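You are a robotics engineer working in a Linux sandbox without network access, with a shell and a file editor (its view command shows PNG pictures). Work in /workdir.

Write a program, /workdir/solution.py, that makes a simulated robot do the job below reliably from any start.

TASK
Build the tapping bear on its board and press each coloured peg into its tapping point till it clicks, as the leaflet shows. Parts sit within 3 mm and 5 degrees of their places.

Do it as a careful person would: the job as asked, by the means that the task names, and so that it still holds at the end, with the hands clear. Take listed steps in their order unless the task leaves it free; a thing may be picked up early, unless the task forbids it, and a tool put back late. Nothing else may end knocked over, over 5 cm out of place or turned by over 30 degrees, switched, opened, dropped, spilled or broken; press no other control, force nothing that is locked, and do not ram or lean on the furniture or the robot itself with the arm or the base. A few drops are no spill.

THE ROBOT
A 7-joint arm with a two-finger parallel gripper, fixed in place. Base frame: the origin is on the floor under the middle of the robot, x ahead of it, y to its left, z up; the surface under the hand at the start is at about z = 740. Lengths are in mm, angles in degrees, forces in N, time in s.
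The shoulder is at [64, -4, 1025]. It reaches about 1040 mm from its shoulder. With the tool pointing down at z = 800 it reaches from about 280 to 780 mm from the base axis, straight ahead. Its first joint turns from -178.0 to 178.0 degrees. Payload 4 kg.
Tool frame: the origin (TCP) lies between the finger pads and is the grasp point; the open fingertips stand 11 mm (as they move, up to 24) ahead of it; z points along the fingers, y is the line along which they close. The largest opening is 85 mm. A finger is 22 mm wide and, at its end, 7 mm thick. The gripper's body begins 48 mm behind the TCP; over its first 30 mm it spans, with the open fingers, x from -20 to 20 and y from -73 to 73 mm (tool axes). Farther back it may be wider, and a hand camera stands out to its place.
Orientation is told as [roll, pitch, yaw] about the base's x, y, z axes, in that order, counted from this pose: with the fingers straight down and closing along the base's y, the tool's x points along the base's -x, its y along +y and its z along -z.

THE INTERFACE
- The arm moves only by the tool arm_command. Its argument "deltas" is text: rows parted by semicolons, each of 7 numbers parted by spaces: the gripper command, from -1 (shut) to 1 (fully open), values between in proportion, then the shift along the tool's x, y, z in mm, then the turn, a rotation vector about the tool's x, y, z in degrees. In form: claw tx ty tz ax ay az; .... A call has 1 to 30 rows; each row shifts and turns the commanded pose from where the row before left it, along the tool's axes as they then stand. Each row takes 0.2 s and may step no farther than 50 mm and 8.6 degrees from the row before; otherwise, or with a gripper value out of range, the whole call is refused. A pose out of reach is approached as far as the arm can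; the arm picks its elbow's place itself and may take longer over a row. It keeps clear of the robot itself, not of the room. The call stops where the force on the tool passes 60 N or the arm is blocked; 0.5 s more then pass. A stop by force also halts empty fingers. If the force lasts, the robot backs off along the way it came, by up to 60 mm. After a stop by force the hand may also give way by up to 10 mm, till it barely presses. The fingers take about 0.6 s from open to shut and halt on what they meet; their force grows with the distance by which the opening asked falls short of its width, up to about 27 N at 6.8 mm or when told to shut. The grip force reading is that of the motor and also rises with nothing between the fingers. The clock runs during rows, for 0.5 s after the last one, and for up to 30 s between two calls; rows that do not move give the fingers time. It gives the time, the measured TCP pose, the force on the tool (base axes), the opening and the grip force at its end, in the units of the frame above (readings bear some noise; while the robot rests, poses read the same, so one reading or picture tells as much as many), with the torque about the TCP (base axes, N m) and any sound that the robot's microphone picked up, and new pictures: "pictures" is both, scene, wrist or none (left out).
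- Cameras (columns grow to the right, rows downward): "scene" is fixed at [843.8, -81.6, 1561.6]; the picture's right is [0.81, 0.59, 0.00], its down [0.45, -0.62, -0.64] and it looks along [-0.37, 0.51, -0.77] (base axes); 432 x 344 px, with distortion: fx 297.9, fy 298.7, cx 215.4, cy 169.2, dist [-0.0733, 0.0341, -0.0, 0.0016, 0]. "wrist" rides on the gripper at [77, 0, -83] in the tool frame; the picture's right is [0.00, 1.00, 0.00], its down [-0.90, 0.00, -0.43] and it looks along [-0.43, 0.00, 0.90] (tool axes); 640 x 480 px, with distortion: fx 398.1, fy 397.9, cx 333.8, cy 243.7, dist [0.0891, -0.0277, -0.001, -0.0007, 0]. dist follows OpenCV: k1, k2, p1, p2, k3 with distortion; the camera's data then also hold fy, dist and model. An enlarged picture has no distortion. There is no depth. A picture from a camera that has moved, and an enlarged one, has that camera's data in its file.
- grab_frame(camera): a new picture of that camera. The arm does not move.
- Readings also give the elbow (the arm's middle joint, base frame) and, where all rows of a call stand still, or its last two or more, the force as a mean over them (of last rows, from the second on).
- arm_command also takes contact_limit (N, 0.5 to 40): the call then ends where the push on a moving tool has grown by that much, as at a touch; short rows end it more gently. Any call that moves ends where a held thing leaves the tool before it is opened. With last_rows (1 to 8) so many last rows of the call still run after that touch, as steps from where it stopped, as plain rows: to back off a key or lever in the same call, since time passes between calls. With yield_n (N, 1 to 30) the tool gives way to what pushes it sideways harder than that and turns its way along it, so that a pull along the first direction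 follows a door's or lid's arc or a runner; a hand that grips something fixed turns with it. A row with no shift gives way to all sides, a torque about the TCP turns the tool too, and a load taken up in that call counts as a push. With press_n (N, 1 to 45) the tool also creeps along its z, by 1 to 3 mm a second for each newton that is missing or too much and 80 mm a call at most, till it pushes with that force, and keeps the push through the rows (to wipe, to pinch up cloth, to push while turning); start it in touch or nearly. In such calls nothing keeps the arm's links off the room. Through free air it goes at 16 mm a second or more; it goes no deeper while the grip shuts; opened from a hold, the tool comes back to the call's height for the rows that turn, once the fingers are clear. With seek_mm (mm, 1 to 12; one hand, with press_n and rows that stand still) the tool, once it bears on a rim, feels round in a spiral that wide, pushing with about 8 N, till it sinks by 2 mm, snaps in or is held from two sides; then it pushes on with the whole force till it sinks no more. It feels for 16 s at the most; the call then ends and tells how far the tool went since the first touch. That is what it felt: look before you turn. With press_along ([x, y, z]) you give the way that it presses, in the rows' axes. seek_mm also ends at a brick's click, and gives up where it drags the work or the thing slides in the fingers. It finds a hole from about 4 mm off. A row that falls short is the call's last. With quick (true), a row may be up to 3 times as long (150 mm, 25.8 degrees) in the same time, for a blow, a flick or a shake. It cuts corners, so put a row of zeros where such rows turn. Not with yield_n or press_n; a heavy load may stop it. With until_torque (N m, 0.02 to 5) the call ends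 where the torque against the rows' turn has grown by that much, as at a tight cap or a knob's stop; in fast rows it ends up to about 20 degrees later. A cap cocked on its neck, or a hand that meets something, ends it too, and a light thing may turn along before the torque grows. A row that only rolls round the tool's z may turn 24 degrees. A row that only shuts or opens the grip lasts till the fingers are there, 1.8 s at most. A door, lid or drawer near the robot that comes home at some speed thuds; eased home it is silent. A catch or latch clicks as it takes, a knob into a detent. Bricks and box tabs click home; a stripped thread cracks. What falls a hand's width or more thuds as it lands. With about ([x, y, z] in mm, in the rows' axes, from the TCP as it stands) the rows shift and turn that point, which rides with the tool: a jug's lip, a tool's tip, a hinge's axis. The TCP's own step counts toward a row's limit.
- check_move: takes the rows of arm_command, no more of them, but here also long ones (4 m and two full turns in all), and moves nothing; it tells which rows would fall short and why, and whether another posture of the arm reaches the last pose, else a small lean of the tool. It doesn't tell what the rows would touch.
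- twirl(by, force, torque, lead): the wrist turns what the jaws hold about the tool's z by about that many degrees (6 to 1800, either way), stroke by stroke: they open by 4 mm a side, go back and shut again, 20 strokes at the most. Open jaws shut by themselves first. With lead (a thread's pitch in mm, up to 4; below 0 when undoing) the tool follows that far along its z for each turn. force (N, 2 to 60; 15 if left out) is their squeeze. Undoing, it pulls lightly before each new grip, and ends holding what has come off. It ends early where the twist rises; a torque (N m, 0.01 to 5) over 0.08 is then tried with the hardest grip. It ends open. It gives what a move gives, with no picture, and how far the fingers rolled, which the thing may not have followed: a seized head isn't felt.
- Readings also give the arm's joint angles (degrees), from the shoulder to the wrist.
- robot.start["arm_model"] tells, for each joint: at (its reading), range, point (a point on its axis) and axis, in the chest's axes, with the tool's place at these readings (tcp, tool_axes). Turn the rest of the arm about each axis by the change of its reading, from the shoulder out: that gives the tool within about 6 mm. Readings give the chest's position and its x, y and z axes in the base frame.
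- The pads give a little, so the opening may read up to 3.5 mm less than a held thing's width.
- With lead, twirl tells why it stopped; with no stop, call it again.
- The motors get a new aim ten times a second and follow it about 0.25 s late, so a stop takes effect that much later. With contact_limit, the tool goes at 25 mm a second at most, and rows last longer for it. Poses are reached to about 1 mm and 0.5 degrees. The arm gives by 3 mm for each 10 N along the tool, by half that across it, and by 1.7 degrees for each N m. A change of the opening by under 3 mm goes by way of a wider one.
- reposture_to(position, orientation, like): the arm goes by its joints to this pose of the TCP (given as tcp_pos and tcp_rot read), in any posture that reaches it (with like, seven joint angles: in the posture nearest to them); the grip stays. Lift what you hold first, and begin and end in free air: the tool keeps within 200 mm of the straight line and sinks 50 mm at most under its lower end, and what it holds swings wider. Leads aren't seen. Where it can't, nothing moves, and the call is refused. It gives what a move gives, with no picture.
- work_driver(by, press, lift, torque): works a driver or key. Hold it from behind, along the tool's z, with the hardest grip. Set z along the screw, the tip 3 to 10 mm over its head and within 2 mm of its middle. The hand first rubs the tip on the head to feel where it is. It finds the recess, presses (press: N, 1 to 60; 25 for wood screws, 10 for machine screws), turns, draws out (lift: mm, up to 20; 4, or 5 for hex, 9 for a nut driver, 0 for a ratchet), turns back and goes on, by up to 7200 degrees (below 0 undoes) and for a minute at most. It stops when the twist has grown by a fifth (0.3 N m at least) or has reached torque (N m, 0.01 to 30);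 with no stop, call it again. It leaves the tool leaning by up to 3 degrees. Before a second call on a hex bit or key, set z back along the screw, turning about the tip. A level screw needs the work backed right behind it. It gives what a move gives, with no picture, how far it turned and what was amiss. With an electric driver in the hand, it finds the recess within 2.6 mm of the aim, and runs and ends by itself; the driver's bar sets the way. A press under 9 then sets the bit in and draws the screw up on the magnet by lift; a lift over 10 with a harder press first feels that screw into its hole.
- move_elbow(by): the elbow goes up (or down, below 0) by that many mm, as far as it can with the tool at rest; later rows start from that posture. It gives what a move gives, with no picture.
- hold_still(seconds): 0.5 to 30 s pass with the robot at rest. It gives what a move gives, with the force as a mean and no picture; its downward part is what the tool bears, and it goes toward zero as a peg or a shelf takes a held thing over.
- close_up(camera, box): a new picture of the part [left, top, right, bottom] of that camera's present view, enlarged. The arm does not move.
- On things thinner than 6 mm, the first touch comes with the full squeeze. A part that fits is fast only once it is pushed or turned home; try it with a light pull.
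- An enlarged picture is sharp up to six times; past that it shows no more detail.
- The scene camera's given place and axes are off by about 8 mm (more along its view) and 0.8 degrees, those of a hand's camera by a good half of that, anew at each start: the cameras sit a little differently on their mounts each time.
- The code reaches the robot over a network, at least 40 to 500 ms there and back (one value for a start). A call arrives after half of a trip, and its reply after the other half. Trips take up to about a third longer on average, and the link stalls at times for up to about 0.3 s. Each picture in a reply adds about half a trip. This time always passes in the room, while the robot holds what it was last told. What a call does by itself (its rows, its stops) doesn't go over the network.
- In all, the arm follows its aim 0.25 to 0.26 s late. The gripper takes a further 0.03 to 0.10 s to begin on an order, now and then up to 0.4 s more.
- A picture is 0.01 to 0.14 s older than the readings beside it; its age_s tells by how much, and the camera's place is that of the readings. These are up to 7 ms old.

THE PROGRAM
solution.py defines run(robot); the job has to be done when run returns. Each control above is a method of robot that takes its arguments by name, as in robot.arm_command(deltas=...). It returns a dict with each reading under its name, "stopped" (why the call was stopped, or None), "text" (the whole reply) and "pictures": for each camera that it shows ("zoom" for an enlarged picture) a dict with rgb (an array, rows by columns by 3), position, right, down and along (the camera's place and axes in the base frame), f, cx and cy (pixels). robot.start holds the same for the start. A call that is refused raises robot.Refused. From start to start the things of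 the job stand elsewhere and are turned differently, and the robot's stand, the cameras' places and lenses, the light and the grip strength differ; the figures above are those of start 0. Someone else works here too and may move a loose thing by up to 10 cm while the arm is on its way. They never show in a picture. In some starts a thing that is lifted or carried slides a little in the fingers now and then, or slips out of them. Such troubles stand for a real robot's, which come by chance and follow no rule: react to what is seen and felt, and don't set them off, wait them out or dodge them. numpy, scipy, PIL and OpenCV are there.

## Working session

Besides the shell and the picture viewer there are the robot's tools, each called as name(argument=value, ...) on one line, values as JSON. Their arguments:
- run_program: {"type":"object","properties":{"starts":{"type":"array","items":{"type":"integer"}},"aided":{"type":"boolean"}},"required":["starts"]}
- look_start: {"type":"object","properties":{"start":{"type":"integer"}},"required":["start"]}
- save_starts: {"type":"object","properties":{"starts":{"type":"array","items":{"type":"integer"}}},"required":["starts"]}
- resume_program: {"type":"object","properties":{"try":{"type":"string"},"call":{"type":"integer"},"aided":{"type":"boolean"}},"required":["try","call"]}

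Start 0 reads:
time: 0.0
tcp_pos: [338.2, 311.4, 1076.7]
tcp_rot: [0.0, 0.0, 0.0]
force: [-0.4, 0.3, 0.6]
torque: [0.0, 0.06, -0.05]
grip_width: 85.0
grip_force: 0.0
joint angles: [46.0, 14.8, -2.8, 83.6, 0.7, 81.7, 131.2]
elbow: [140.2, 73.3, 1433.5]
chest position: [0.0, -0.1, 1024.8]
chest axes: [[1.0, 0.0, 0.0], [0.0, 1.0, 0.0], [0.0, 0.0, 1.0]]
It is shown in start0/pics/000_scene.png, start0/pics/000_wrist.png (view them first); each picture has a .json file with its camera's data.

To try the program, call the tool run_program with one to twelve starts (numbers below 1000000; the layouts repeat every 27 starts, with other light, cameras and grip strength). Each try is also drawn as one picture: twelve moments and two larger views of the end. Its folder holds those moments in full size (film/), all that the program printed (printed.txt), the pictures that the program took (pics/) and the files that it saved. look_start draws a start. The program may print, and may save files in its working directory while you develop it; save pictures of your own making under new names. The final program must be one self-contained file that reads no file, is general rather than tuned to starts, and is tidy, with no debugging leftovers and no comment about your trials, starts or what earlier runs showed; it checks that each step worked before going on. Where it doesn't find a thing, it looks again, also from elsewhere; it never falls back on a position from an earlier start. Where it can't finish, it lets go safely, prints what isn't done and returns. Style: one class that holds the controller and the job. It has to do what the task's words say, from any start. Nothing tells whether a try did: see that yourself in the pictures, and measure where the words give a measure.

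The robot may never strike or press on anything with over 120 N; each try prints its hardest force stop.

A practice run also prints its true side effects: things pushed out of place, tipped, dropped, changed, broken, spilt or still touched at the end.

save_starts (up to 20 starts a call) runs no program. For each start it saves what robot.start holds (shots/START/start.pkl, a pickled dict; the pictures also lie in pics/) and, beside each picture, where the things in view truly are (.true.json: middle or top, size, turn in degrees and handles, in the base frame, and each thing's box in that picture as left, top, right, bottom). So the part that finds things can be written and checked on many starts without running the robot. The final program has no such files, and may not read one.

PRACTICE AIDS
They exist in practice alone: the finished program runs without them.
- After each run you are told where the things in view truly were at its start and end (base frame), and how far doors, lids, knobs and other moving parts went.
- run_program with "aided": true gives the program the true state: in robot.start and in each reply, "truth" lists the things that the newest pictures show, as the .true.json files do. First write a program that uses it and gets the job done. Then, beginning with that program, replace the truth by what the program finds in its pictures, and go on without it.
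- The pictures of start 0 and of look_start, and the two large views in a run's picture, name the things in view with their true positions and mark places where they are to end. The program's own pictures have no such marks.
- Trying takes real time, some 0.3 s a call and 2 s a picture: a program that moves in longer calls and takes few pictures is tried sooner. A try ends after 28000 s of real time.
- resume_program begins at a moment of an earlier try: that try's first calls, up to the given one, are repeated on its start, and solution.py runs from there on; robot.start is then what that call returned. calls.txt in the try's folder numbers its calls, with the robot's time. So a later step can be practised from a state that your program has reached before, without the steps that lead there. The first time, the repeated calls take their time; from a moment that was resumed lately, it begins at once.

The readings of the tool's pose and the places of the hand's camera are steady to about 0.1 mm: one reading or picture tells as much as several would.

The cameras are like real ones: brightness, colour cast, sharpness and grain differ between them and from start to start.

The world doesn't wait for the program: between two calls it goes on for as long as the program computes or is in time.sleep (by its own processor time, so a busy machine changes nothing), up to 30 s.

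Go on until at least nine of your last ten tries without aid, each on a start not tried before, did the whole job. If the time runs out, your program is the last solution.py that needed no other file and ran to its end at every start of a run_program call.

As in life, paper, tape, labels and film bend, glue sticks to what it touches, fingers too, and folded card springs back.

```bash
cd /workdir; ls -laR . | head -50; cat start0/pics/*.json; nproc; free -g
```

```text
.:
total 16
drwxr-xr-x  4 agent agent 4096 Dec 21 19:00 .
drwxr-xr-x 22 root  root  4096 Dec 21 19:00 ..
drwxr-xr-x  2 agent agent 4096 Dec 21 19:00 pics
drwxr-xr-x  3 agent agent 4096 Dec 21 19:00 start0

./pics:
total 8
drwxr-xr-x 2 agent agent 4096 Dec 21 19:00 .
drwxr-xr-x 4 agent agent 4096 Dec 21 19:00 ..

./start0:
total 12
drwxr-xr-x 3 agent agent 4096 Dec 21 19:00 .
drwxr-xr-x 4 agent agent 4096 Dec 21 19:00 ..
drwxr-xr-x 2 agent agent 4096 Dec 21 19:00 pics

./start0/pics:
total 656
drwxr-xr-x 2 agent agent   4096 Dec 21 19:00 .
drwxr-xr-x 3 agent agent   4096 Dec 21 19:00 ..
-rw-r--r-- 1 agent agent    270 Jan  1  1970 000_scene.json
-rw-r--r-- 1 agent agent 248107 Jan  1  1970 000_scene.png
-rw-r--r-- 1 agent agent    273 Jan  1  1970 000_wrist.json
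-rw-r--r-- 1 agent agent 404636 Jan  1  1970 000_wrist.png
{"position": [843.8, -81.6, 1561.6], "right": [0.8083, 0.5888, 0.0], "down": [0.4547, -0.6242, -0.6353], "along": [-0.374, 0.5135, -0.7723], "f": 297.9, "cx": 215.4, "cy": 169.2, "fy": 298.7, "dist": [-0.0733, 0.0341, -0.0, 0.0016, 0], "model": "radial", "age_s": 0.113}{"position": [261.1, 310.4, 1160.3], "right": [0.0007, 1.0, 0.0002], "down": [0.9029, -0.0007, 0.4299], "along": [0.4299, -0.0001, -0.9029], "f": 398.1, "cx": 333.8, "cy": 243.7, "fy": 397.9, "dist": [0.0891, -0.0277, -0.001, -0.0007, 0], "model": "radial", "age_s": 0.117}2
               total        used        free      shared  buff/cache   available
Mem:               3           0           3           0           0           3
Swap:              0           0           0
```

View /workdir/start0/pics/000_scene.png

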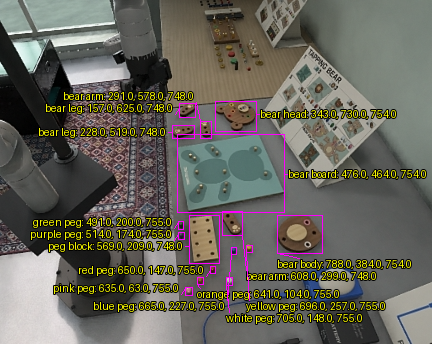

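View /workdir/start0/pics/000_wrist.png

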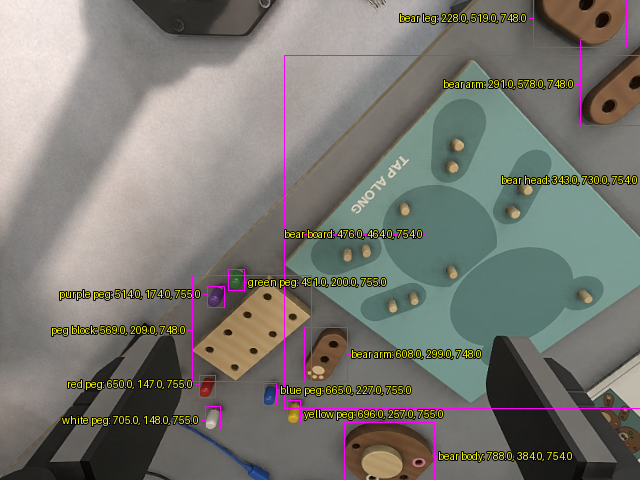

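save_starts(starts=[0,1,2,3,4,5,6,7,8,9,10,11,12,13,14,15,16,17,18,19])

```text
shots/0: start.pkl, pics/000_scene.true.json, pics/000_wrist.true.json
shots/1: start.pkl, pics/000_scene.true.json, pics/000_wrist.true.json
shots/2: start.pkl, pics/000_scene.true.json, pics/000_wrist.true.json
shots/3: start.pkl, pics/000_scene.true.json, pics/000_wrist.true.json
shots/4: start.pkl, pics/000_scene.true.json, pics/000_wrist.true.json
shots/5: start.pkl, pics/000_scene.true.json, pics/000_wrist.true.json
shots/6: start.pkl, pics/000_scene.true.json, pics/000_wrist.true.json
shots/7: start.pkl, pics/000_scene.true.json, pics/000_wrist.true.json
shots/8: start.pkl, pics/000_scene.true.json, pics/000_wrist.true.json
shots/9: start.pkl, pics/000_scene.true.json, pics/000_wrist.true.json
shots/10: start.pkl, pics/000_scene.true.json, pics/000_wrist.true.json
shots/11: start.pkl, pics/000_scene.true.json, pics/000_wrist.true.json
shots/12: start.pkl, pics/000_scene.true.json, pics/000_wrist.true.json
shots/13: start.pkl, pics/000_scene.true.json, pics/000_wrist.true.json
shots/14: start.pkl, pics/000_scene.true.json, pics/000_wrist.true.json
shots/15: start.pkl, pics/000_scene.true.json, pics/000_wrist.true.json
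shots/16: start.pkl, pics/000_scene.true.json, pics/000_wrist.true.json
shots/17: start.pkl, pics/000_scene.true.json, pics/000_wrist.true.json
shots/18: start.pkl, pics/000_scene.true.json, pics/000_wrist.true.json
shots/19: start.pkl, pics/000_scene.true.json, pics/000_wrist.true.json
```

look_start(start=1)

```text
time: 0.0
tcp_pos: [459.8, -11.7, 1023.0]
tcp_rot: [0.0, -0.1, 0.0]
force: [0.4, -0.2, -0.5]
torque: [0.0, 0.03, 0.0]
grip_width: 85.1
grip_force: 0.1
joint angles: [124.6, -43.1, 85.5, 96.3, 43.0, 88.5, 137.8]
elbow: [230.1, -225.1, 1334.9]
chest position: [0.1, 0.0, 1024.7]
chest axes: [[1.0, 0.0, 0.0], [0.0, 1.0, 0.0], [0.0, 0.0, 1.0]]
pictures: runs/002_start1/pics/000_scene.png, runs/002_start1/pics/000_wrist.png
```

```bash
cd /workdir; ls -R shots/0 runs; cat shots/0/pics/000_scene.true.json; echo; cat shots/0/pics/000_wrist.true.json; python3 -c "
import pickle
d=pickle.load(open('shots/0/start.pkl','rb'))
for k,v in d.items():
    if k=='pictures':
        for c,p in v.items():
            print(c,{a:(b if a!='rgb' else b.shape) for a,b in p.items()})
    else: print(k,repr(v))
"; python3 -V; pip list 2>/dev/null
```

```text
runs:
002_start1

runs/002_start1:
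pics

runs/002_start1/pics:
000_scene.json
000_scene.png
000_wrist.json
000_wrist.png

shots/0:
pics
start.pkl

shots/0/pics:
000_scene.json
000_scene.png
000_scene.true.json
000_wrist.json
000_wrist.png
000_wrist.true.json
{"time_s": 0.0, "things": [{"name": "bear board", "centre": [476.0, 464.0, 754.0], "size": [276.0, 316.0, 28.0], "yaw": -41.0, "tilt": 0, "foot_top_z": [740.0, 768.0], "box": [177, 134, 284, 212]}, {"name": "bear body", "centre": [788.0, 384.0, 754.0], "size": [110.0, 121.0, 28.0], "yaw": -30.0, "tilt": 0, "foot_top_z": [740.0, 768.0], "box": [277, 215, 322, 253]}, {"name": "bear head", "centre": [343.0, 730.0, 754.0], "size": [162.0, 137.0, 28.0], "yaw": 158.0, "tilt": 0, "foot_top_z": [740.0, 768.0], "box": [215, 101, 256, 131]}, {"name": "bear arm", "centre": [608.0, 299.0, 748.0], "size": [80.0, 36.0, 16.0], "yaw": -26.0, "tilt": 0, "foot_top_z": [740.0, 756.0], "box": [222, 211, 242, 235]}, {"name": "bear arm", "centre": [291.0, 578.0, 748.0], "size": [80.0, 36.0, 16.0], "yaw": 138.0, "tilt": 0, "foot_top_z": [740.0, 756.0], "box": [200, 121, 211, 138]}, {"name": "bear leg", "centre": [228.0, 519.0, 748.0], "size": [80.0, 50.0, 16.0], "yaw": -128.0, "tilt": 0, "foot_top_z": [740.0, 756.0], "box": [172, 125, 194, 138]}, {"name": "bear leg", "centre": [157.0, 625.0, 748.0], "size": [80.0, 50.0, 16.0], "yaw": 91.0, "tilt": 0, "foot_top_z": [740.0, 756.0], "box": [179, 103, 195, 117]}, {"name": "red peg", "centre": [650.0, 147.0, 755.0], "size": [15.0, 15.0, 30.0], "yaw": -94.0, "tilt": 0, "foot_top_z": [740.0, 770.0], "box": [210, 266, 215, 273]}, {"name": "orange peg", "centre": [641.0, 104.0, 755.0], "size": [15.0, 15.0, 30.0], "yaw": -52.0, "tilt": 0, "foot_top_z": [740.0, 770.0], "box": [197, 277, 203, 284]}, {"name": "yellow peg", "centre": [696.0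, 257.0, 755.0], "size": [15.0, 15.0, 30.0], "yaw": 5.0, "tilt": 0, "foot_top_z": [740.0, 770.0], "box": [246, 245, 252, 252]}, {"name": "green peg", "centre": [491.0, 200.0, 755.0], "size": [15.0, 15.0, 30.0], "yaw": 43.0, "tilt": 0, "foot_top_z": [740.0, 770.0], "box": [178, 221, 183, 229]}, {"name": "blue peg", "centre": [665.0, 227.0, 755.0], "size": [15.0, 15.0, 30.0], "yaw": -42.0, "tilt": 0, "foot_top_z": [740.0, 770.0], "box": [231, 247, 236, 254]}, {"name": "purple peg", "centre": [514.0, 174.0, 755.0], "size": [15.0, 15.0, 30.0], "yaw": 163.0, "tilt": 0, "foot_top_z": [740.0, 770.0], "box": [178, 232, 184, 239]}, {"name": "pink peg", "centre": [635.0, 63.0, 755.0], "size": [15.0, 15.0, 30.0], "yaw": -44.0, "tilt": 0, "foot_top_z": [740.0, 770.0], "box": [185, 287, 192, 295]}, {"name": "white peg", "centre": [705.0, 148.0, 755.0], "size": [15.0, 15.0, 30.0], "yaw": 161.0, "tilt": 0, "foot_top_z": [740.0, 770.0], "box": [226, 277, 232, 285]}, {"name": "peg block", "centre": [569.0, 209.0, 748.0], "size": [140.0, 70.0, 16.0], "yaw": -45.0, "tilt": 0, "foot_top_z": [740.0, 756.0], "box": [189, 215, 219, 263]}]}
{"time_s": 0.0, "things": [{"name": "bear board", "centre": [476.0, 464.0, 754.0], "size": [276.0, 316.0, 28.0], "yaw": -41.0, "tilt": 0, "foot_top_z": [740.0, 768.0], "box": [284, 55, 670, 408]}, {"name": "bear body", "centre": [788.0, 384.0, 754.0], "size": [110.0, 121.0, 28.0], "yaw": -30.0, "tilt": 0, "foot_top_z": [740.0, 768.0], "box": [344, 422, 434, 490]}, {"name": "bear head", "centre": [343.0, 730.0, 754.0], "size": [162.0, 137.0, 28.0], "yaw": 158.0, "tilt": 0, "foot_top_z": [740.0, 768.0], "box": [661, 167, 669, 197]}, {"name": "bear arm", "centre": [608.0, 299.0, 748.0], "size": [80.0, 36.0, 16.0], "yaw": -26.0, "tilt": 0, "foot_top_z": [740.0,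 756.0], "box": [304, 327, 347, 381]}, {"name": "bear arm", "centre": [291.0, 578.0, 748.0], "size": [80.0, 36.0, 16.0], "yaw": 138.0, "tilt": 0, "foot_top_z": [740.0, 756.0], "box": [580, 39, 672, 125]}, {"name": "bear leg", "centre": [228.0, 519.0, 748.0], "size": [80.0, 50.0, 16.0], "yaw": -128.0, "tilt": 0, "foot_top_z": [740.0, 756.0], "box": [533, -10, 626, 47]}, {"name": "bear leg", "centre": [157.0, 625.0, 748.0], "size": [80.0, 50.0, 16.0], "yaw": 91.0, "tilt": 0, "foot_top_z": [740.0, 756.0]}, {"name": "red peg", "centre": [650.0, 147.0, 755.0], "size": [15.0, 15.0, 30.0], "yaw": -94.0, "tilt": 0, "foot_top_z": [740.0, 770.0], "box": [199, 375, 215, 397]}, {"name": "orange peg", "centre": [641.0, 104.0, 755.0], "size": [15.0, 15.0, 30.0], "yaw": -52.0, "tilt": 0, "foot_top_z": [740.0, 770.0]}, {"name": "yellow peg", "centre": [696.0, 257.0, 755.0], "size": [15.0, 15.0, 30.0], "yaw": 5.0, "tilt": 0, "foot_top_z": [740.0, 770.0], "box": [287, 400, 300, 423]}, {"name": "green peg", "centre": [491.0, 200.0, 755.0], "size": [15.0, 15.0, 30.0], "yaw": 43.0, "tilt": 0, "foot_top_z": [740.0, 770.0], "box": [228, 269, 244, 290]}, {"name": "blue peg", "centre": [665.0, 227.0, 755.0], "size": [15.0, 15.0, 30.0], "yaw": -42.0, "tilt": 0, "foot_top_z": [740.0, 770.0], "box": [263, 383, 276, 405]}, {"name": "purple peg", "centre": [514.0, 174.0, 755.0], "size": [15.0, 15.0, 30.0], "yaw": 163.0, "tilt": 0, "foot_top_z": [740.0, 770.0], "box": [207, 286, 224, 307]}, {"name": "pink peg", "centre": [635.0, 63.0, 755.0], "size": [15.0, 15.0, 30.0], "yaw": -44.0, "tilt": 0, "foot_top_z": [740.0, 770.0]}, {"name": "white peg", "centre": [705.0, 148.0, 755.0], "size": [15.0, 15.0, 30.0], "yaw": 161.0, "tilt": 0, "foot_top_z": [740.0, 770.0], "box": [205, 406, 220, 429]}, {"name": "peg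 block", "centre": [569.0, 209.0, 748.0], "size": [140.0, 70.0, 16.0], "yaw": -45.0, "tilt": 0, "foot_top_z": [740.0, 756.0], "box": [192, 275, 311, 381]}]}stopped None
text 'time: 0.0\ntcp_pos: [338.2, 311.4, 1076.7]\ntcp_rot: [0.0, 0.0, 0.0]\nforce: [-0.4, 0.3, 0.6]\ntorque: [0.0, 0.06, -0.05]\ngrip_width: 85.0\ngrip_force: 0.0\njoint angles: [46.0, 14.8, -2.8, 83.6, 0.7, 81.7, 131.2]\nelbow: [140.2, 73.3, 1433.5]\nchest position: [0.0, -0.1, 1024.8]\nchest axes: [[1.0, 0.0, 0.0], [0.0, 1.0, 0.0], [0.0, 0.0, 1.0]]'
time 0.0
tcp_pos [338.2, 311.4, 1076.7]
tcp_rot [0.0, 0.0, 0.0]
force [-0.4, 0.3, 0.6]
torque [0.0, 0.06, -0.05]
grip_width 85.0
grip_force 0.0
joint angles [46.0, 14.8, -2.8, 83.6, 0.7, 81.7, 131.2]
elbow [140.2, 73.3, 1433.5]
chest position [0.0, -0.1, 1024.8]
chest axes [[1.0, 0.0, 0.0], [0.0, 1.0, 0.0], [0.0, 0.0, 1.0]]
scene {'position': array([ 843.8,  -81.6, 1561.6]), 'right': array([0.8083, 0.5888, 0.    ]), 'down': array([ 0.4547, -0.6242, -0.6353]), 'along': array([-0.374 ,  0.5135, -0.7723]), 'f': 297.9, 'cx': 215.4, 'cy': 169.2, 'fy': 298.7, 'dist': array([-0.0733,  0.0341, -0.    ,  0.0016,  0.    ]), 'model': 'radial', 'age_s': 0.113, 'rgb': (344, 432, 3)}
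wrist {'position': array([ 261.1,  310.4, 1160.3]), 'right': array([7.e-04, 1.e+00, 2.e-04]), 'down': array([ 9.029e-01, -7.000e-04,  4.299e-01]), 'along': array([ 4.299e-01, -1.000e-04, -9.029e-01]), 'f': 398.1, 'cx': 333.8, 'cy': 243.7, 'fy': 397.9, 'dist': array([ 0.0891, -0.0277, -0.001 , -0.0007,  0.    ]), 'model': 'radial', 'age_s': 0.117, 'rgb': (480, 640, 3)}
arm_model {'at': [45.96, 14.77, -2.79, 83.59, 0.72, 81.66, 131.24], 'range': [[-175.0, 175.0], [-126.0, 126.0], [-175.0, 175.0], [2.0, 145.0], [-175.0, 175.0], [-117.0, 117.0], [-175.0, 175.0]], 'point': [[60.0, 0.0, -128.4], [63.9, -3.7, 0.0], [105.7, 30.4, 203.4], [138.2, 73.2, 406.9], [269.4, 232.4, 376.8], [338.3, 311.4, 361.4], [338.2, 311.5, 193.9]], 'axis': [[0.0, 0.0, 1.0], [-0.7188, 0.6952, 0.0], [-0.1772, -0.1833, -0.967], [-0.7507, 0.6605, 0.0124], [-0.6522, -0.744, 0.1452], [-0.752, 0.6592, 0.0], [0.0, 0.0001, 1.0]], 'slides': [False, False, False, False, False, False, False], 'tcp': [338.2, 311.5, 51.9], 'tool_axes': [[-1.0, 0.0, 0.0], [0.0, 1.0, -0.0001], [0.0, -0.0001, -1.0]]}
Python 3.13.15
```

View /workdir/runs/002_start1/pics/000_scene.png

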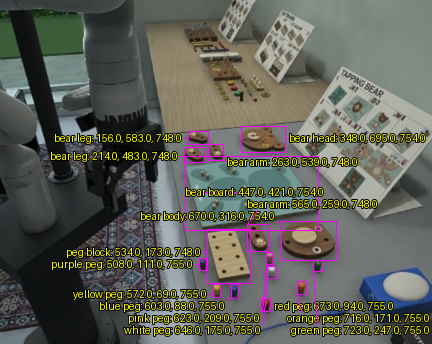

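View /workdir/runs/002_start1/pics/000_wrist.png

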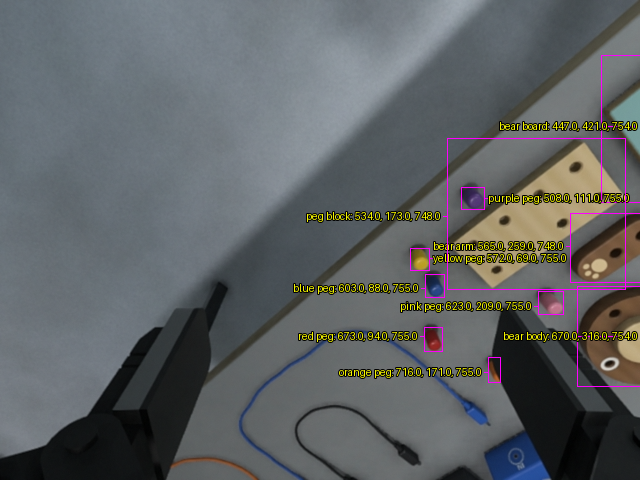

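save_starts(starts=[20,21,22,23,24,25,26,27,28,29])

```text
shots/20: start.pkl, pics/000_scene.true.json, pics/000_wrist.true.json
shots/21: start.pkl, pics/000_scene.true.json, pics/000_wrist.true.json
shots/22: start.pkl, pics/000_scene.true.json, pics/000_wrist.true.json
shots/23: start.pkl, pics/000_scene.true.json, pics/000_wrist.true.json
shots/24: start.pkl, pics/000_scene.true.json, pics/000_wrist.true.json
shots/25: start.pkl, pics/000_scene.true.json, pics/000_wrist.true.json
shots/26: start.pkl, pics/000_scene.true.json, pics/000_wrist.true.json
shots/27: start.pkl, pics/000_scene.true.json, pics/000_wrist.true.json
shots/28: start.pkl, pics/000_scene.true.json, pics/000_wrist.true.json
shots/29: start.pkl, pics/000_scene.true.json, pics/000_wrist.true.json
```

```bash
cd /workdir; mkdir -p dev; cat > dev/mont.py <<'E'
import cv2,numpy as np,sys
def mont(ims,cols,out,labels=None):
    h=max(i.shape[0] for i in ims);w=max(i.shape[1] for i in ims)
    rows=(len(ims)+cols-1)//cols
    M=np.zeros((rows*h,cols*w,3),np.uint8)
    for k,i in enumerate(ims):
        i=i.copy()
        if labels: cv2.putText(i,str(labels[k]),(4,18),0,0.6,(0,255,255),2)
        M[k//cols*h:k//cols*h+i.shape[0],k%cols*w:k%cols*w+i.shape[1]]=i
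    cv2.imwrite(out,M)
E
python3 -c "
import sys;sys.path.insert(0,'dev')
from mont import *
mont([cv2.imread(f'shots/{s}/pics/000_scene.png') for s in range(0,16)],4,'dev/m1.png',list(range(16)))
import json,pickle
for s in range(30):
    d=pickle.load(open(f'shots/{s}/start.pkl','rb'))
    T=json.load(open(f'shots/{s}/pics/000_scene.true.json'))['things']
    print(s,d['tcp_pos'],d['tcp_rot'],len(T),d['pictures']['scene']['position'],d['pictures']['scene']['rgb'].shape,d['pictures']['wrist']['rgb'].shape, d['pictures']['wrist']['f'])
    print('   ',' '.join(f\"{t['name'].replace('bear ','')}({t['centre'][0]:.0f},{t['centre'][1]:.0f},{t['yaw']:.0f})\" for t in T if not t['name'].endswith('peg')), T[0]['foot_top_z'], set((t['tilt'],t['centre'][2]) for t in T if t['name'].endswith('peg')))
"
```

```text
0 [338.2, 311.4, 1076.7] [0.0, 0.0, 0.0] 16 [ 843.8  -81.6 1561.6] (344, 432, 3) (480, 640, 3) 398.1
    board(476,464,-41) body(788,384,-30) head(343,730,158) arm(608,299,-26) arm(291,578,138) leg(228,519,-128) leg(157,625,91) peg block(569,209,-45) [740.0, 768.0] {(0, 755.0)}
1 [459.8, -11.7, 1023.0] [0.0, -0.1, 0.0] 16 [ 836.1 -332.6 1366.1] (344, 432, 3) (480, 640, 3) 398.1
    board(447,421,-44) body(670,316,-41) head(348,695,-41) arm(565,259,-42) arm(263,539,-41) leg(214,483,158) leg(156,583,177) peg block(534,173,-45) [740.0, 768.0] {(0, 755.0)}
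2 [254.9, 382.3, 1082.5] [0.0, 0.0, 0.0] 15 [ 690.5 -105.  1653. ] (344, 432, 3) (480, 640, 3) 398.1
    board(516,431,-45) body(797,281,-64) head(419,691,-59) arm(687,213,-58) arm(321,608,147) leg(289,463,50) leg(201,598,56) [740.0, 768.0] {(0, 755.0)}
3 [173.4, 411.0, 1007.7] [0.0, 0.0, 0.0] 15 [ 583.8 -269.1 1592.9] (344, 432, 3) (480, 640, 3) 398.1
    board(452,458,-41) body(679,346,-141) head(341,708,-46) arm(608,236,-74) arm(283,585,96) leg(213,508,-124) leg(120,571,86) [740.0, 768.0] {(0, 755.0)}
4 [407.1, 251.2, 1088.1] [0.0, 0.0, 0.0] 16 [ 355.9 1004.2 1435.8] (344, 432, 3) (480, 640, 3) 398.1
    board(641,289,-91) body(767,62,179) head(720,555,-94) arm(730,-57,25) arm(540,662,-81) leg(599,540,82) leg(495,529,51) peg block(500,45,-90) [740.0, 768.0] {(0, 755.0)}
5 [485.6, 204.5, 1014.2] [0.0, 0.0, 0.0] 16 [-601.5  550.8 1590.9] (344, 432, 3) (480, 640, 3) 398.1
    board(481,325,-45) body(691,210,121) head(361,568,-43) arm(722,13,50) arm(314,444,132) leg(247,384,-135) leg(169,442,-12) peg block(569,67,-45) [740.0, 768.0] {(0, 755.0)}
6 [398.3, 310.8, 1001.6] [0.0, 0.0, 0.0] 16 [ 574.6 -404.9 1432.3] (344, 432, 3) (480, 640, 3) 398.1
    board(516,361,-45) body(771,244,114) head(442,728,-41) arm(663,147,-42) arm(343,588,61) leg(254,442,-154) leg(218,571,-48) peg block(605,103,-45) [740.0, 768.0] {(0, 755.0)}
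7 [137.9, 400.2, 1014.3] [0.0, 0.0, 0.0] 15 [ 396.1 -451.8 1370.8] (344, 432, 3) (480, 640, 3) 398.1
    board(445,431,-45) body(737,358,-45) head(330,683,-50) arm(672,188,-137) arm(217,625,133) leg(180,508,43) leg(122,608,-32) [740.0, 768.0] {(0, 755.0)}
8 [300.1, 366.6, 994.6] [0.1, 0.0, 0.0] 16 [ 403.  -261.3 1580.6] (344, 432, 3) (480, 640, 3) 398.1
    board(410,467,-45) body(595,327,43) head(309,735,-46) arm(698,229,-33) arm(181,668,-65) leg(228,573,-141) leg(117,587,137) peg block(499,209,-45) [740.0, 768.0] {(0, 755.0)}
9 [482.4, 250.1, 1046.2] [0.0, 0.0, 0.0] 16 [ 752.6 -515.7 1728.1] (344, 432, 3) (480, 640, 3) 398.1
    board(481,467,-45) body(724,351,-47) head(375,727,-56) arm(606,302,-17) arm(258,655,-56) leg(243,539,-114) leg(157,616,-123) peg block(569,209,-45) [740.0, 768.0] {(0, 755.0)}
10 [187.1, 449.0, 979.8] [0.1, 0.0, 0.0] 15 [ 424.9 -296.5 1653.6] (344, 432, 3) (480, 640, 3) 398.1
    board(481,396,-45) body(763,288,-156) head(364,635,-51) arm(691,55,-102) arm(216,584,-148) leg(265,482,-136) leg(133,497,-21) [740.0, 768.0] {(0, 755.0)}
11 [464.1, 35.9, 1052.6] [0.0, -0.2, 0.0] 16 [  69.6  631.4 1657.9] (344, 432, 3) (480, 640, 3) 398.1
    board(579,400,-46) body(810,288,-46) head(458,667,124) arm(805,125,25) arm(354,569,139) leg(331,452,-106) leg(246,533,-20) peg block(640,138,-45) [740.0, 768.0] {(0, 755.0)}
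12 [342.3, 306.8, 1040.0] [0.0, 0.0, 0.0] 16 [-619.4  665.2 1725.3] (344, 432, 3) (480, 640, 3) 398.1
    board(416,413,-43) body(626,289,-36) head(373,746,74) arm(516,223,129) arm(244,557,136) leg(156,450,-138) leg(71,567,146) peg block(499,138,-45) [740.0, 768.0] {(91, 747.0), (0, 755.0)}
13 [458.3, 279.7, 1070.7] [0.0, 0.0, 0.0] 16 [ 659.5 -263.1 1623.7] (344, 432, 3) (480, 640, 3) 398.1
    board(447,384,-43) body(737,268,6) head(312,603,-52) arm(631,197,-29) arm(200,529,108) leg(151,385,148) leg(105,485,-146) peg block(534,103,-45) [740.0, 768.0] {(0, 755.0)}
14 [489.8, 175.9, 1041.6] [0.0, 0.0, 0.0] 16 [-211.   477.1 1540.5] (344, 432, 3) (480, 640, 3) 398.1
    board(495,398,-42) body(719,301,-36) head(367,641,-61) arm(654,206,-40) arm(287,531,135) leg(259,443,-136) leg(203,501,-143) peg block(569,138,-45) [740.0, 768.0] {(91, 747.0), (0, 755.0), (180, 755.0)}
15 [453.0, 78.7, 1084.2] [0.0, 0.0, 0.0] 16 [ 272.3  891.7 1459.2] (344, 432, 3) (480, 640, 3) 398.1
    board(670,240,-90) body(714,11,20) head(755,497,-104) arm(582,-150,-6) arm(631,570,84) leg(564,475,-164) leg(532,563,-174) peg block(550,-5,-90) [740.0, 768.0] {(0, 755.0)}
16 [409.7, 301.7, 1018.6] [0.0, 0.0, 0.0] 16 [-295.3  467.4 1531.3] (344, 432, 3) (480, 640, 3) 398.1
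    board(410,396,-45) body(687,258,158) head(367,727,-134) arm(547,203,-44) arm(263,545,135) leg(166,450,-117) leg(76,511,28) peg block(499,138,-45) [740.0, 768.0] {(0, 755.0)}
17 [76.0, 453.5, 1020.9] [0.0, 0.0, 0.0] 15 [   5.1  772.7 1662.1] (344, 432, 3) (480, 640, 3) 398.1
    board(406,408,-48) body(648,289,-31) head(281,637,-49) arm(572,199,-61) arm(198,514,134) leg(141,465,-136) leg(108,575,50) [740.0, 768.0] {(0, 755.0)}
18 [348.8, 344.5, 991.3] [0.0, 0.0, 0.0] 16 [ 710.8 -255.6 1604.9] (344, 432, 3) (480, 640, 3) 398.1
    board(437,360,-46) body(682,287,-38) head(360,654,-42) arm(740,142,-135) arm(238,567,108) leg(198,427,-151) leg(126,500,-74) peg block(534,103,-45) [740.0, 768.0] {(0, 755.0)}
19 [457.9, -42.3, 1034.9] [0.0, 0.0, 0.0] 16 [ 803.2 -474.7 1739.4] (344, 432, 3) (480, 640, 3) 398.1
    board(496,498,-49) body(698,370,-32) head(359,738,123) arm(795,261,149) arm(302,618,125) leg(210,540,-10) leg(215,677,-131) peg block(569,209,-45) [740.0, 768.0] {(0, 755.0)}
20 [137.6, 402.1, 989.6] [0.0, 0.0, 0.0] 15 [ 809.9 -105.5 1554. ] (344, 432, 3) (480, 640, 3) 398.1
    board(494,476,-46) body(744,359,-120) head(359,713,-56) arm(631,278,-41) arm(267,619,137) leg(232,530,-139) leg(173,602,-122) [740.0, 768.0] {(91, 747.0), (0, 755.0)}
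21 [326.5, 319.5, 1042.9] [0.0, 0.0, 0.0] 16 [ 594.8 -508.2 1842.8] (344, 432, 3) (480, 640, 3) 398.1
    board(481,467,-45) body(752,376,121) head(379,712,-50) arm(732,173,-4) arm(279,642,147) leg(251,522,-112) leg(164,582,-136) peg block(569,209,-45) [740.0, 768.0] {(0, 755.0)}
22 [357.9, 263.3, 991.5] [0.0, 0.0, 0.0] 16 [ 706.5 -316.6 1486.6] (344, 432, 3) (480, 640, 3) 398.1
    board(445,361,-45) body(677,269,34) head(329,599,-51) arm(738,147,-113) arm(212,541,137) leg(182,409,105) leg(116,496,155) peg block(534,103,-45) [740.0, 768.0] {(0, 755.0)}
23 [446.3, 130.4, 1052.8] [0.0, 0.0, 0.0] 16 [ 487.3 -515.3 1413.8] (344, 432, 3) (480, 640, 3) 398.1
    board(540,373,-42) body(828,275,-160) head(405,612,-53) arm(747,40,-172) arm(287,533,145) leg(275,422,-163) leg(198,490,-110) peg block(605,103,-45) [740.0, 768.0] {(0, 755.0)}
24 [127.5, 441.7, 1064.5] [0.0, 0.0, 0.0] 15 [ 687.2  -79.5 1645.6] (344, 432, 3) (480, 640, 3) 398.1
    board(421,479,-46) body(671,393,-48) head(290,702,-50) arm(610,244,126) arm(216,595,137) leg(173,521,-142) leg(100,581,-42) [740.0, 768.0] {(0, 755.0)}
25 [482.1, -250.8, 1037.1] [0.0, 0.0, 0.0] 16 [ -60.9 1146.8 1556.3] (344, 432, 3) (480, 640, 3) 398.1
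    board(520,190,-90) body(688,-75,71) head(647,438,-95) arm(512,-125,173) arm(492,475,82) leg(386,411,-172) leg(390,527,123) blue plug(581,-248,-90) [740.0, 768.0] {(0, 755.0)}
26 [122.5, 453.5, 1052.7] [0.0, 0.0, 0.0] 15 [ 518.2 -320.2 1491.1] (344, 432, 3) (480, 640, 3) 398.1
    board(445,431,-45) body(737,349,147) head(370,709,-141) arm(704,175,-151) arm(264,603,120) leg(201,479,175) leg(146,577,-57) [740.0, 768.0] {(0, 755.0)}
27 [487.0, 241.1, 1039.1] [0.0, 0.0, 0.0] 16 [-205.3  339.2 1540.9] (344, 432, 3) (480, 640, 3) 398.1
    board(476,464,-41) body(788,384,-30) head(343,730,158) arm(608,299,-26) arm(291,578,138) leg(228,519,-128) leg(157,625,91) peg block(569,209,-45) [740.0, 768.0] {(0, 755.0)}
28 [454.8, -69.2, 1046.2] [0.0, -0.1, -0.1] 16 [ 499.6 -200.4 1655.8] (344, 432, 3) (480, 640, 3) 398.1
    board(447,421,-44) body(670,316,-41) head(348,695,-41) arm(565,259,-42) arm(263,539,-41) leg(214,483,158) leg(156,583,177) peg block(534,173,-45) [740.0, 768.0] {(0, 755.0)}
29 [132.0, 352.3, 1084.2] [0.0, 0.0, 0.0] 15 [-225.2  643.6 1915.1] (344, 432, 3) (480, 640, 3) 398.1
    board(516,431,-45) body(797,281,-64) head(419,691,-59) arm(687,213,-58) arm(321,608,147) leg(289,463,50) leg(201,598,56) [740.0, 768.0] {(0, 755.0)}
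```

View /workdir/dev/m1.png

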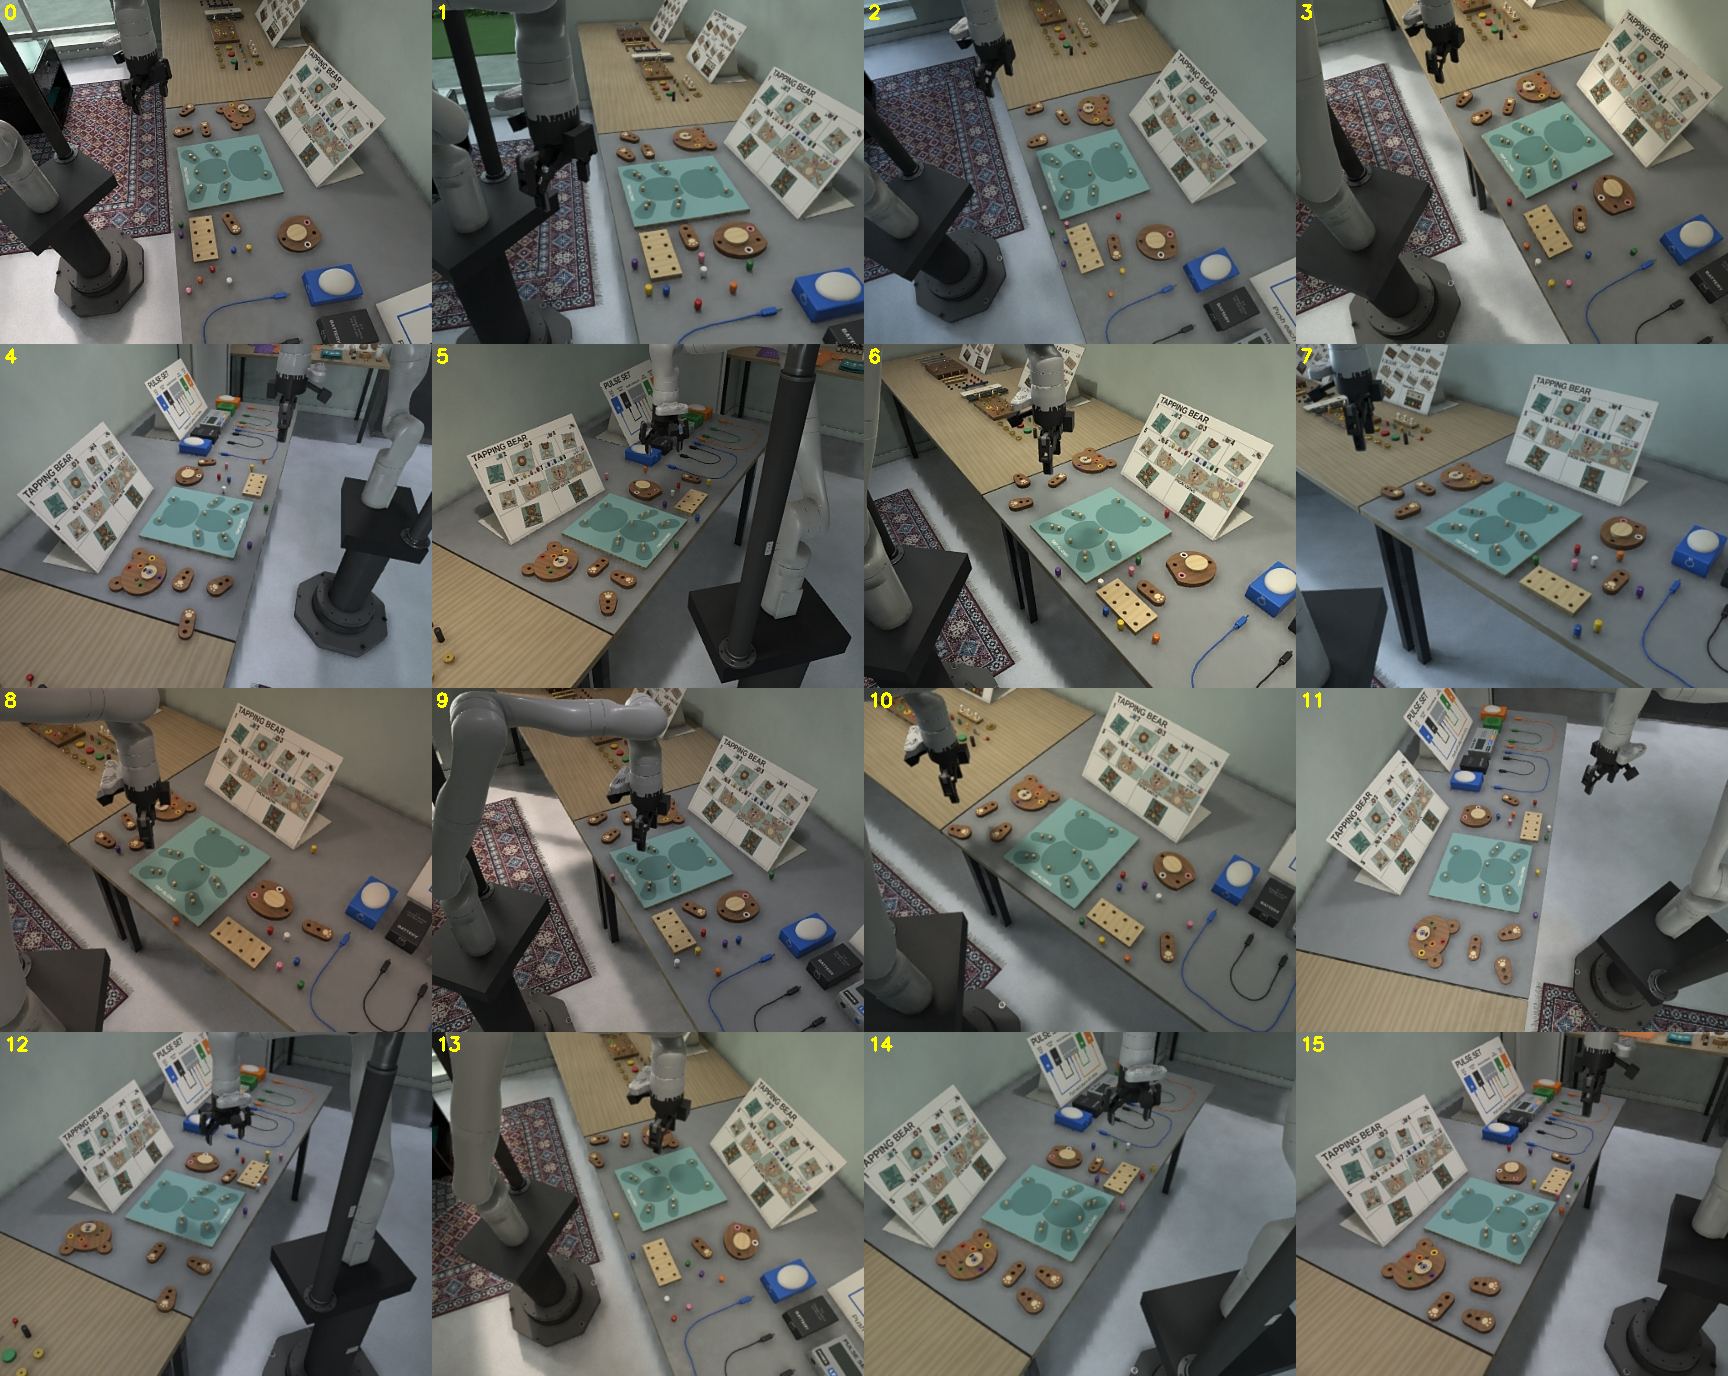

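```bash
cd /workdir; python3 -c "
import json,pickle
for s in range(27):
    T=json.load(open(f'shots/{s}/pics/000_scene.true.json'))['things']
    print(s,' '.join(f\"{t['name'].replace(' peg','')}({t['centre'][0]:.0f},{t['centre'][1]:.0f}{'' if t['tilt']==0 else ' T%d'%t['tilt']})\" for t in T if t['name'].endswith('peg')))
    print('    ',[ (t['name'],t['tilt'],t['size']) for t in T if not t['name'].endswith('peg') and t['tilt']!=0], set(tuple(t['size']) for t in T if 'board' in t['name'] or 'head' in t['name'] or 'body' in t['name']), set(k for t in T for k in t)-{'name','centre','size','yaw','tilt','foot_top_z','box'})
"
```

```text
0 red(650,147) orange(641,104) yellow(696,257) green(491,200) blue(665,227) purple(514,174) pink(635,63) white(705,148)
     [] {(110.0, 121.0, 28.0), (162.0, 137.0, 28.0), (276.0, 316.0, 28.0)} set()
1 red(673,94) orange(716,171) yellow(572,69) green(723,247) blue(603,88) purple(508,111) pink(623,209) white(646,175)
     [] {(110.0, 121.0, 28.0), (162.0, 137.0, 28.0), (276.0, 316.0, 28.0)} set()
2 red(662,306) orange(725,81) yellow(732,153) green(498,173) blue(547,167) purple(571,103) pink(527,215) white(441,233)
     [] {(110.0, 121.0, 28.0), (162.0, 137.0, 28.0), (276.0, 316.0, 28.0)} set()
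3 red(412,218) orange(497,109) yellow(582,37) green(757,181) blue(650,136) purple(570,329) pink(621,49) white(536,77)
     [] {(110.0, 121.0, 28.0), (162.0, 137.0, 28.0), (276.0, 316.0, 28.0)} set()
4 red(646,46) orange(499,-126) yellow(536,-57) green(434,181) blue(603,54) purple(450,369) pink(640,-43) white(605,120)
     [] {(110.0, 121.0, 28.0), (162.0, 137.0, 28.0), (276.0, 316.0, 28.0)} set()
5 red(669,83) orange(818,173) yellow(669,-38) green(343,196) blue(460,84) purple(564,168) pink(804,330) white(626,119)
     [] {(110.0, 121.0, 28.0), (162.0, 137.0, 28.0), (276.0, 316.0, 28.0)} set()
6 red(711,447) orange(673,17) yellow(595,41) green(629,242) blue(560,72) purple(429,172) pink(613,202) white(540,151)
     [] {(110.0, 121.0, 28.0), (162.0, 137.0, 28.0), (276.0, 316.0, 28.0)} set()
7 red(607,293) orange(702,261) yellow(599,61) green(504,260) blue(557,53) purple(709,144) pink(590,241) white(637,248)
     [] {(110.0, 121.0, 28.0), (162.0, 137.0, 28.0), (276.0, 316.0, 28.0)} set()
8 red(576,231) orange(340,274) yellow(749,498) green(623,86) blue(625,143) purple(164,535) pink(582,134) white(614,211)
     [] {(110.0, 121.0, 28.0), (162.0, 137.0, 28.0), (276.0, 316.0, 28.0)} set()
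9 red(653,220) orange(719,109) yellow(653,156) green(807,505) blue(750,226) purple(717,203) pink(331,342) white(610,103)
     [] {(110.0, 121.0, 28.0), (162.0, 137.0, 28.0), (276.0, 316.0, 28.0)} set()
10 red(614,277) orange(581,33) yellow(526,87) green(481,146) blue(597,238) purple(667,236) pink(761,105) white(698,195)
     [] {(110.0, 121.0, 28.0), (162.0, 137.0, 28.0), (276.0, 316.0, 28.0)} set()
11 red(728,54) orange(724,165) yellow(454,249) green(556,130) blue(750,222) purple(330,353) pink(702,198) white(588,92)
     [] {(110.0, 121.0, 28.0), (162.0, 137.0, 28.0), (276.0, 316.0, 28.0)} set()
12 red(578,147) orange(447,114) yellow(585,44) green(556,56 T91) blue(643,145) purple(316,242) pink(551,3) white(416,155)
     [] {(110.0, 121.0, 28.0), (162.0, 137.0, 28.0), (276.0, 316.0, 28.0)} set()
13 red(630,-40) orange(716,119) yellow(340,188) green(610,126) blue(450,82) purple(657,111) pink(657,5) white(593,0)
     [] {(110.0, 121.0, 28.0), (162.0, 137.0, 28.0), (276.0, 316.0, 28.0)} set()
14 red(552,74) orange(616,185 T91) yellow(589,20 T180) green(741,108) blue(748,190) purple(573,225) pink(445,179) white(718,67)
     [] {(110.0, 121.0, 28.0), (162.0, 137.0, 28.0), (276.0, 316.0, 28.0)} set()
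15 red(786,-116) orange(482,138) yellow(610,50) green(477,-2) blue(523,-102) purple(702,-133) pink(516,77) white(482,75)
     [] {(110.0, 121.0, 28.0), (162.0, 137.0, 28.0), (276.0, 316.0, 28.0)} set()
16 red(589,140) orange(313,224) yellow(634,153) green(211,321) blue(583,10) purple(561,284) pink(606,61) white(508,257)
     [] {(110.0, 121.0, 28.0), (162.0, 137.0, 28.0), (276.0, 316.0, 28.0)} set()
17 red(638,152) orange(568,17) yellow(341,192) green(455,110) blue(695,162) purple(642,50) pink(506,259) white(617,77)
     [] {(110.0, 121.0, 28.0), (162.0, 137.0, 28.0), (276.0, 316.0, 28.0)} set()
18 red(676,88) orange(623,47) yellow(463,153) green(573,174) blue(640,-53) purple(364,169) pink(450,107) white(651,171)
     [] {(110.0, 121.0, 28.0), (162.0, 137.0, 28.0), (276.0, 316.0, 28.0)} set()
19 red(563,131) orange(737,227) yellow(669,161) green(653,260) blue(608,284) purple(456,217) pink(644,119) white(516,169)
     [] {(110.0, 121.0, 28.0), (162.0, 137.0, 28.0), (276.0, 316.0, 28.0)} set()
20 red(675,211) orange(453,254) yellow(509,187) green(722,147) blue(601,347) purple(722,215) pink(759,230) white(537,302 T91)
     [] {(110.0, 121.0, 28.0), (162.0, 137.0, 28.0), (276.0, 316.0, 28.0)} set()
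21 red(629,353) orange(638,72) yellow(617,294) green(506,188) blue(674,57) purple(378,315) pink(649,279) white(704,277)
     [] {(110.0, 121.0, 28.0), (162.0, 137.0, 28.0), (276.0, 316.0, 28.0)} set()
22 red(330,207) orange(502,36) yellow(591,203) green(424,127) blue(637,13) purple(672,115) pink(469,80) white(688,38)
     [] {(110.0, 121.0, 28.0), (162.0, 137.0, 28.0), (276.0, 316.0, 28.0)} set()
23 red(608,17) orange(663,-16) yellow(452,183) green(511,102) blue(732,191) purple(803,156) pink(489,148) white(716,137)
     [] {(110.0, 121.0, 28.0), (162.0, 137.0, 28.0), (276.0, 316.0, 28.0)} set()
24 red(575,58) orange(539,291) yellow(478,131) green(760,357) blue(689,196) purple(263,360) pink(352,281) white(640,179)
     [] {(110.0, 121.0, 28.0), (162.0, 137.0, 28.0), (276.0, 316.0, 28.0)} set()
25 red(330,124) orange(330,-20) yellow(482,-54) green(502,-19) blue(542,18) purple(706,187) pink(370,-154) white(526,-62)
     [('blue plug', 90, [13.0, 13.0, 56.0])] {(110.0, 121.0, 28.0), (162.0, 137.0, 28.0), (276.0, 316.0, 28.0)} set()
26 red(589,65) orange(525,103) yellow(587,249) green(646,262) blue(632,196) purple(489,136) pink(638,45) white(608,303)
     [] {(110.0, 121.0, 28.0), (162.0, 137.0, 28.0), (276.0, 316.0, 28.0)} set()
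```

```bash
cd /workdir; cat > dev/base.py <<'E'
import numpy as np, cv2, json, pickle, time
from scipy.spatial.transform import Rotation as Rot
DOWN=np.diag([-1.,1.,-1.])
def rmat(rpy): return Rot.from_euler('xyz',rpy,degrees=True).as_matrix()@DOWN
def rz(a): return Rot.from_euler('z',a,degrees=True).as_matrix()
def ori(yaw,pitch=0,roll=0): return rmat([roll,pitch,yaw])
class B:
    def __init__(s,robot):
        s.r=robot; s.last=robot.start; s.p=np.array(robot.start['tcp_pos'],float); s.R=rmat(robot.start['tcp_rot']); s.g=1.0
    def rows(s,p,R,step=45,ang=8,p0=None,R0=None):
        p0=s.p if p0 is None else p0; R0=s.R if R0 is None else R0
        rv=Rot.from_matrix(R0.T@R).as_rotvec(degrees=True)
        n=int(max(1,np.ceil(np.linalg.norm(p-p0)/step),np.ceil(np.linalg.norm(rv)/ang)))
        out=[];Rc=R0
        for i in range(n):
            out.append([s.g,*(Rc.T@(p-p0)/n),*(rv/n)])
            Rc=Rc@Rot.from_rotvec(rv/n,degrees=True).as_matrix()
        return out
    def send(s,rows,**k):
        r=s.r.arm_command(deltas='; '.join(' '.join(f'{v:.3f}' for v in row) for row in rows),**k)
        s.last=r
        return r
    def go(s,p,R=None,step=45,ang=8,**k):
        p=np.array(p,float);R=s.R if R is None else R
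        rows=s.rows(p,R,step,ang)
        pic=k.pop('pictures','none')
        while rows:
            r=s.send(rows[:30],pictures=pic if len(rows)<=30 else 'none',**k);rows=rows[30:]
            if r['stopped']: break
        s.p=p;s.R=R
        print('go',np.round(p,1),'->',r['tcp_pos'],r['tcp_rot'],r['force'],r['stopped'],r['joint angles'],r['time'])
        if r['stopped']: s.sync()
        return r
    def sync(s):
        s.p=np.array(s.last['tcp_pos'],float);s.R=rmat(s.last['tcp_rot'])
    def grip(s,w,n=1,**k):
        s.g=w/42.5-1
        r=s.send([[s.g,0,0,0,0,0,0]]*n,**k)
        print('grip',w,r['grip_width'],r['grip_force'],r['tcp_pos'],r['force'],r['time'])
        return r
    def camgo(s,target,dist,yaw,pitch=0,**k):
        R=ori(yaw,pitch)
        along=R@np.array([-0.43,0,0.903])
        c=np.array(target)-dist*along
        return s.go(c-R@np.array([77,0,-83.]),R,**k)
E
cat dev/base.py > solution.py; cat >> solution.py <<'E'
def run(robot):
    b=B(robot)
    r=b.camgo([680,660,880],330,45,-25,pictures='both')
    print(r['text']); print(r.keys())
    for box in ([0,0,320,240],[320,0,640,240],[0,240,320,480],[320,240,640,480],[160,120,480,360]):
        z=robot.close_up(camera='wrist',box=box)
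        print({k:(v if k!='rgb' else v.shape) for k,v in z['pictures']['zoom'].items()}, z['text'])
    b.camgo([476,464,755],380,45,20,pictures='wrist')
    b.camgo([343,730,755],220,65,10,pictures='wrist')
    b.camgo([228,570,755],250,65,10,pictures='wrist')
    b.camgo([788,384,755],220,25,0,pictures='wrist')
    b.camgo([640,240,755],220,25,0,pictures='wrist')
    b.camgo([680,240,755],190,25,-20,pictures='wrist')
    robot.close_up(camera='wrist',box=[220,140,440,305])
E
```

```text
(no output)
```

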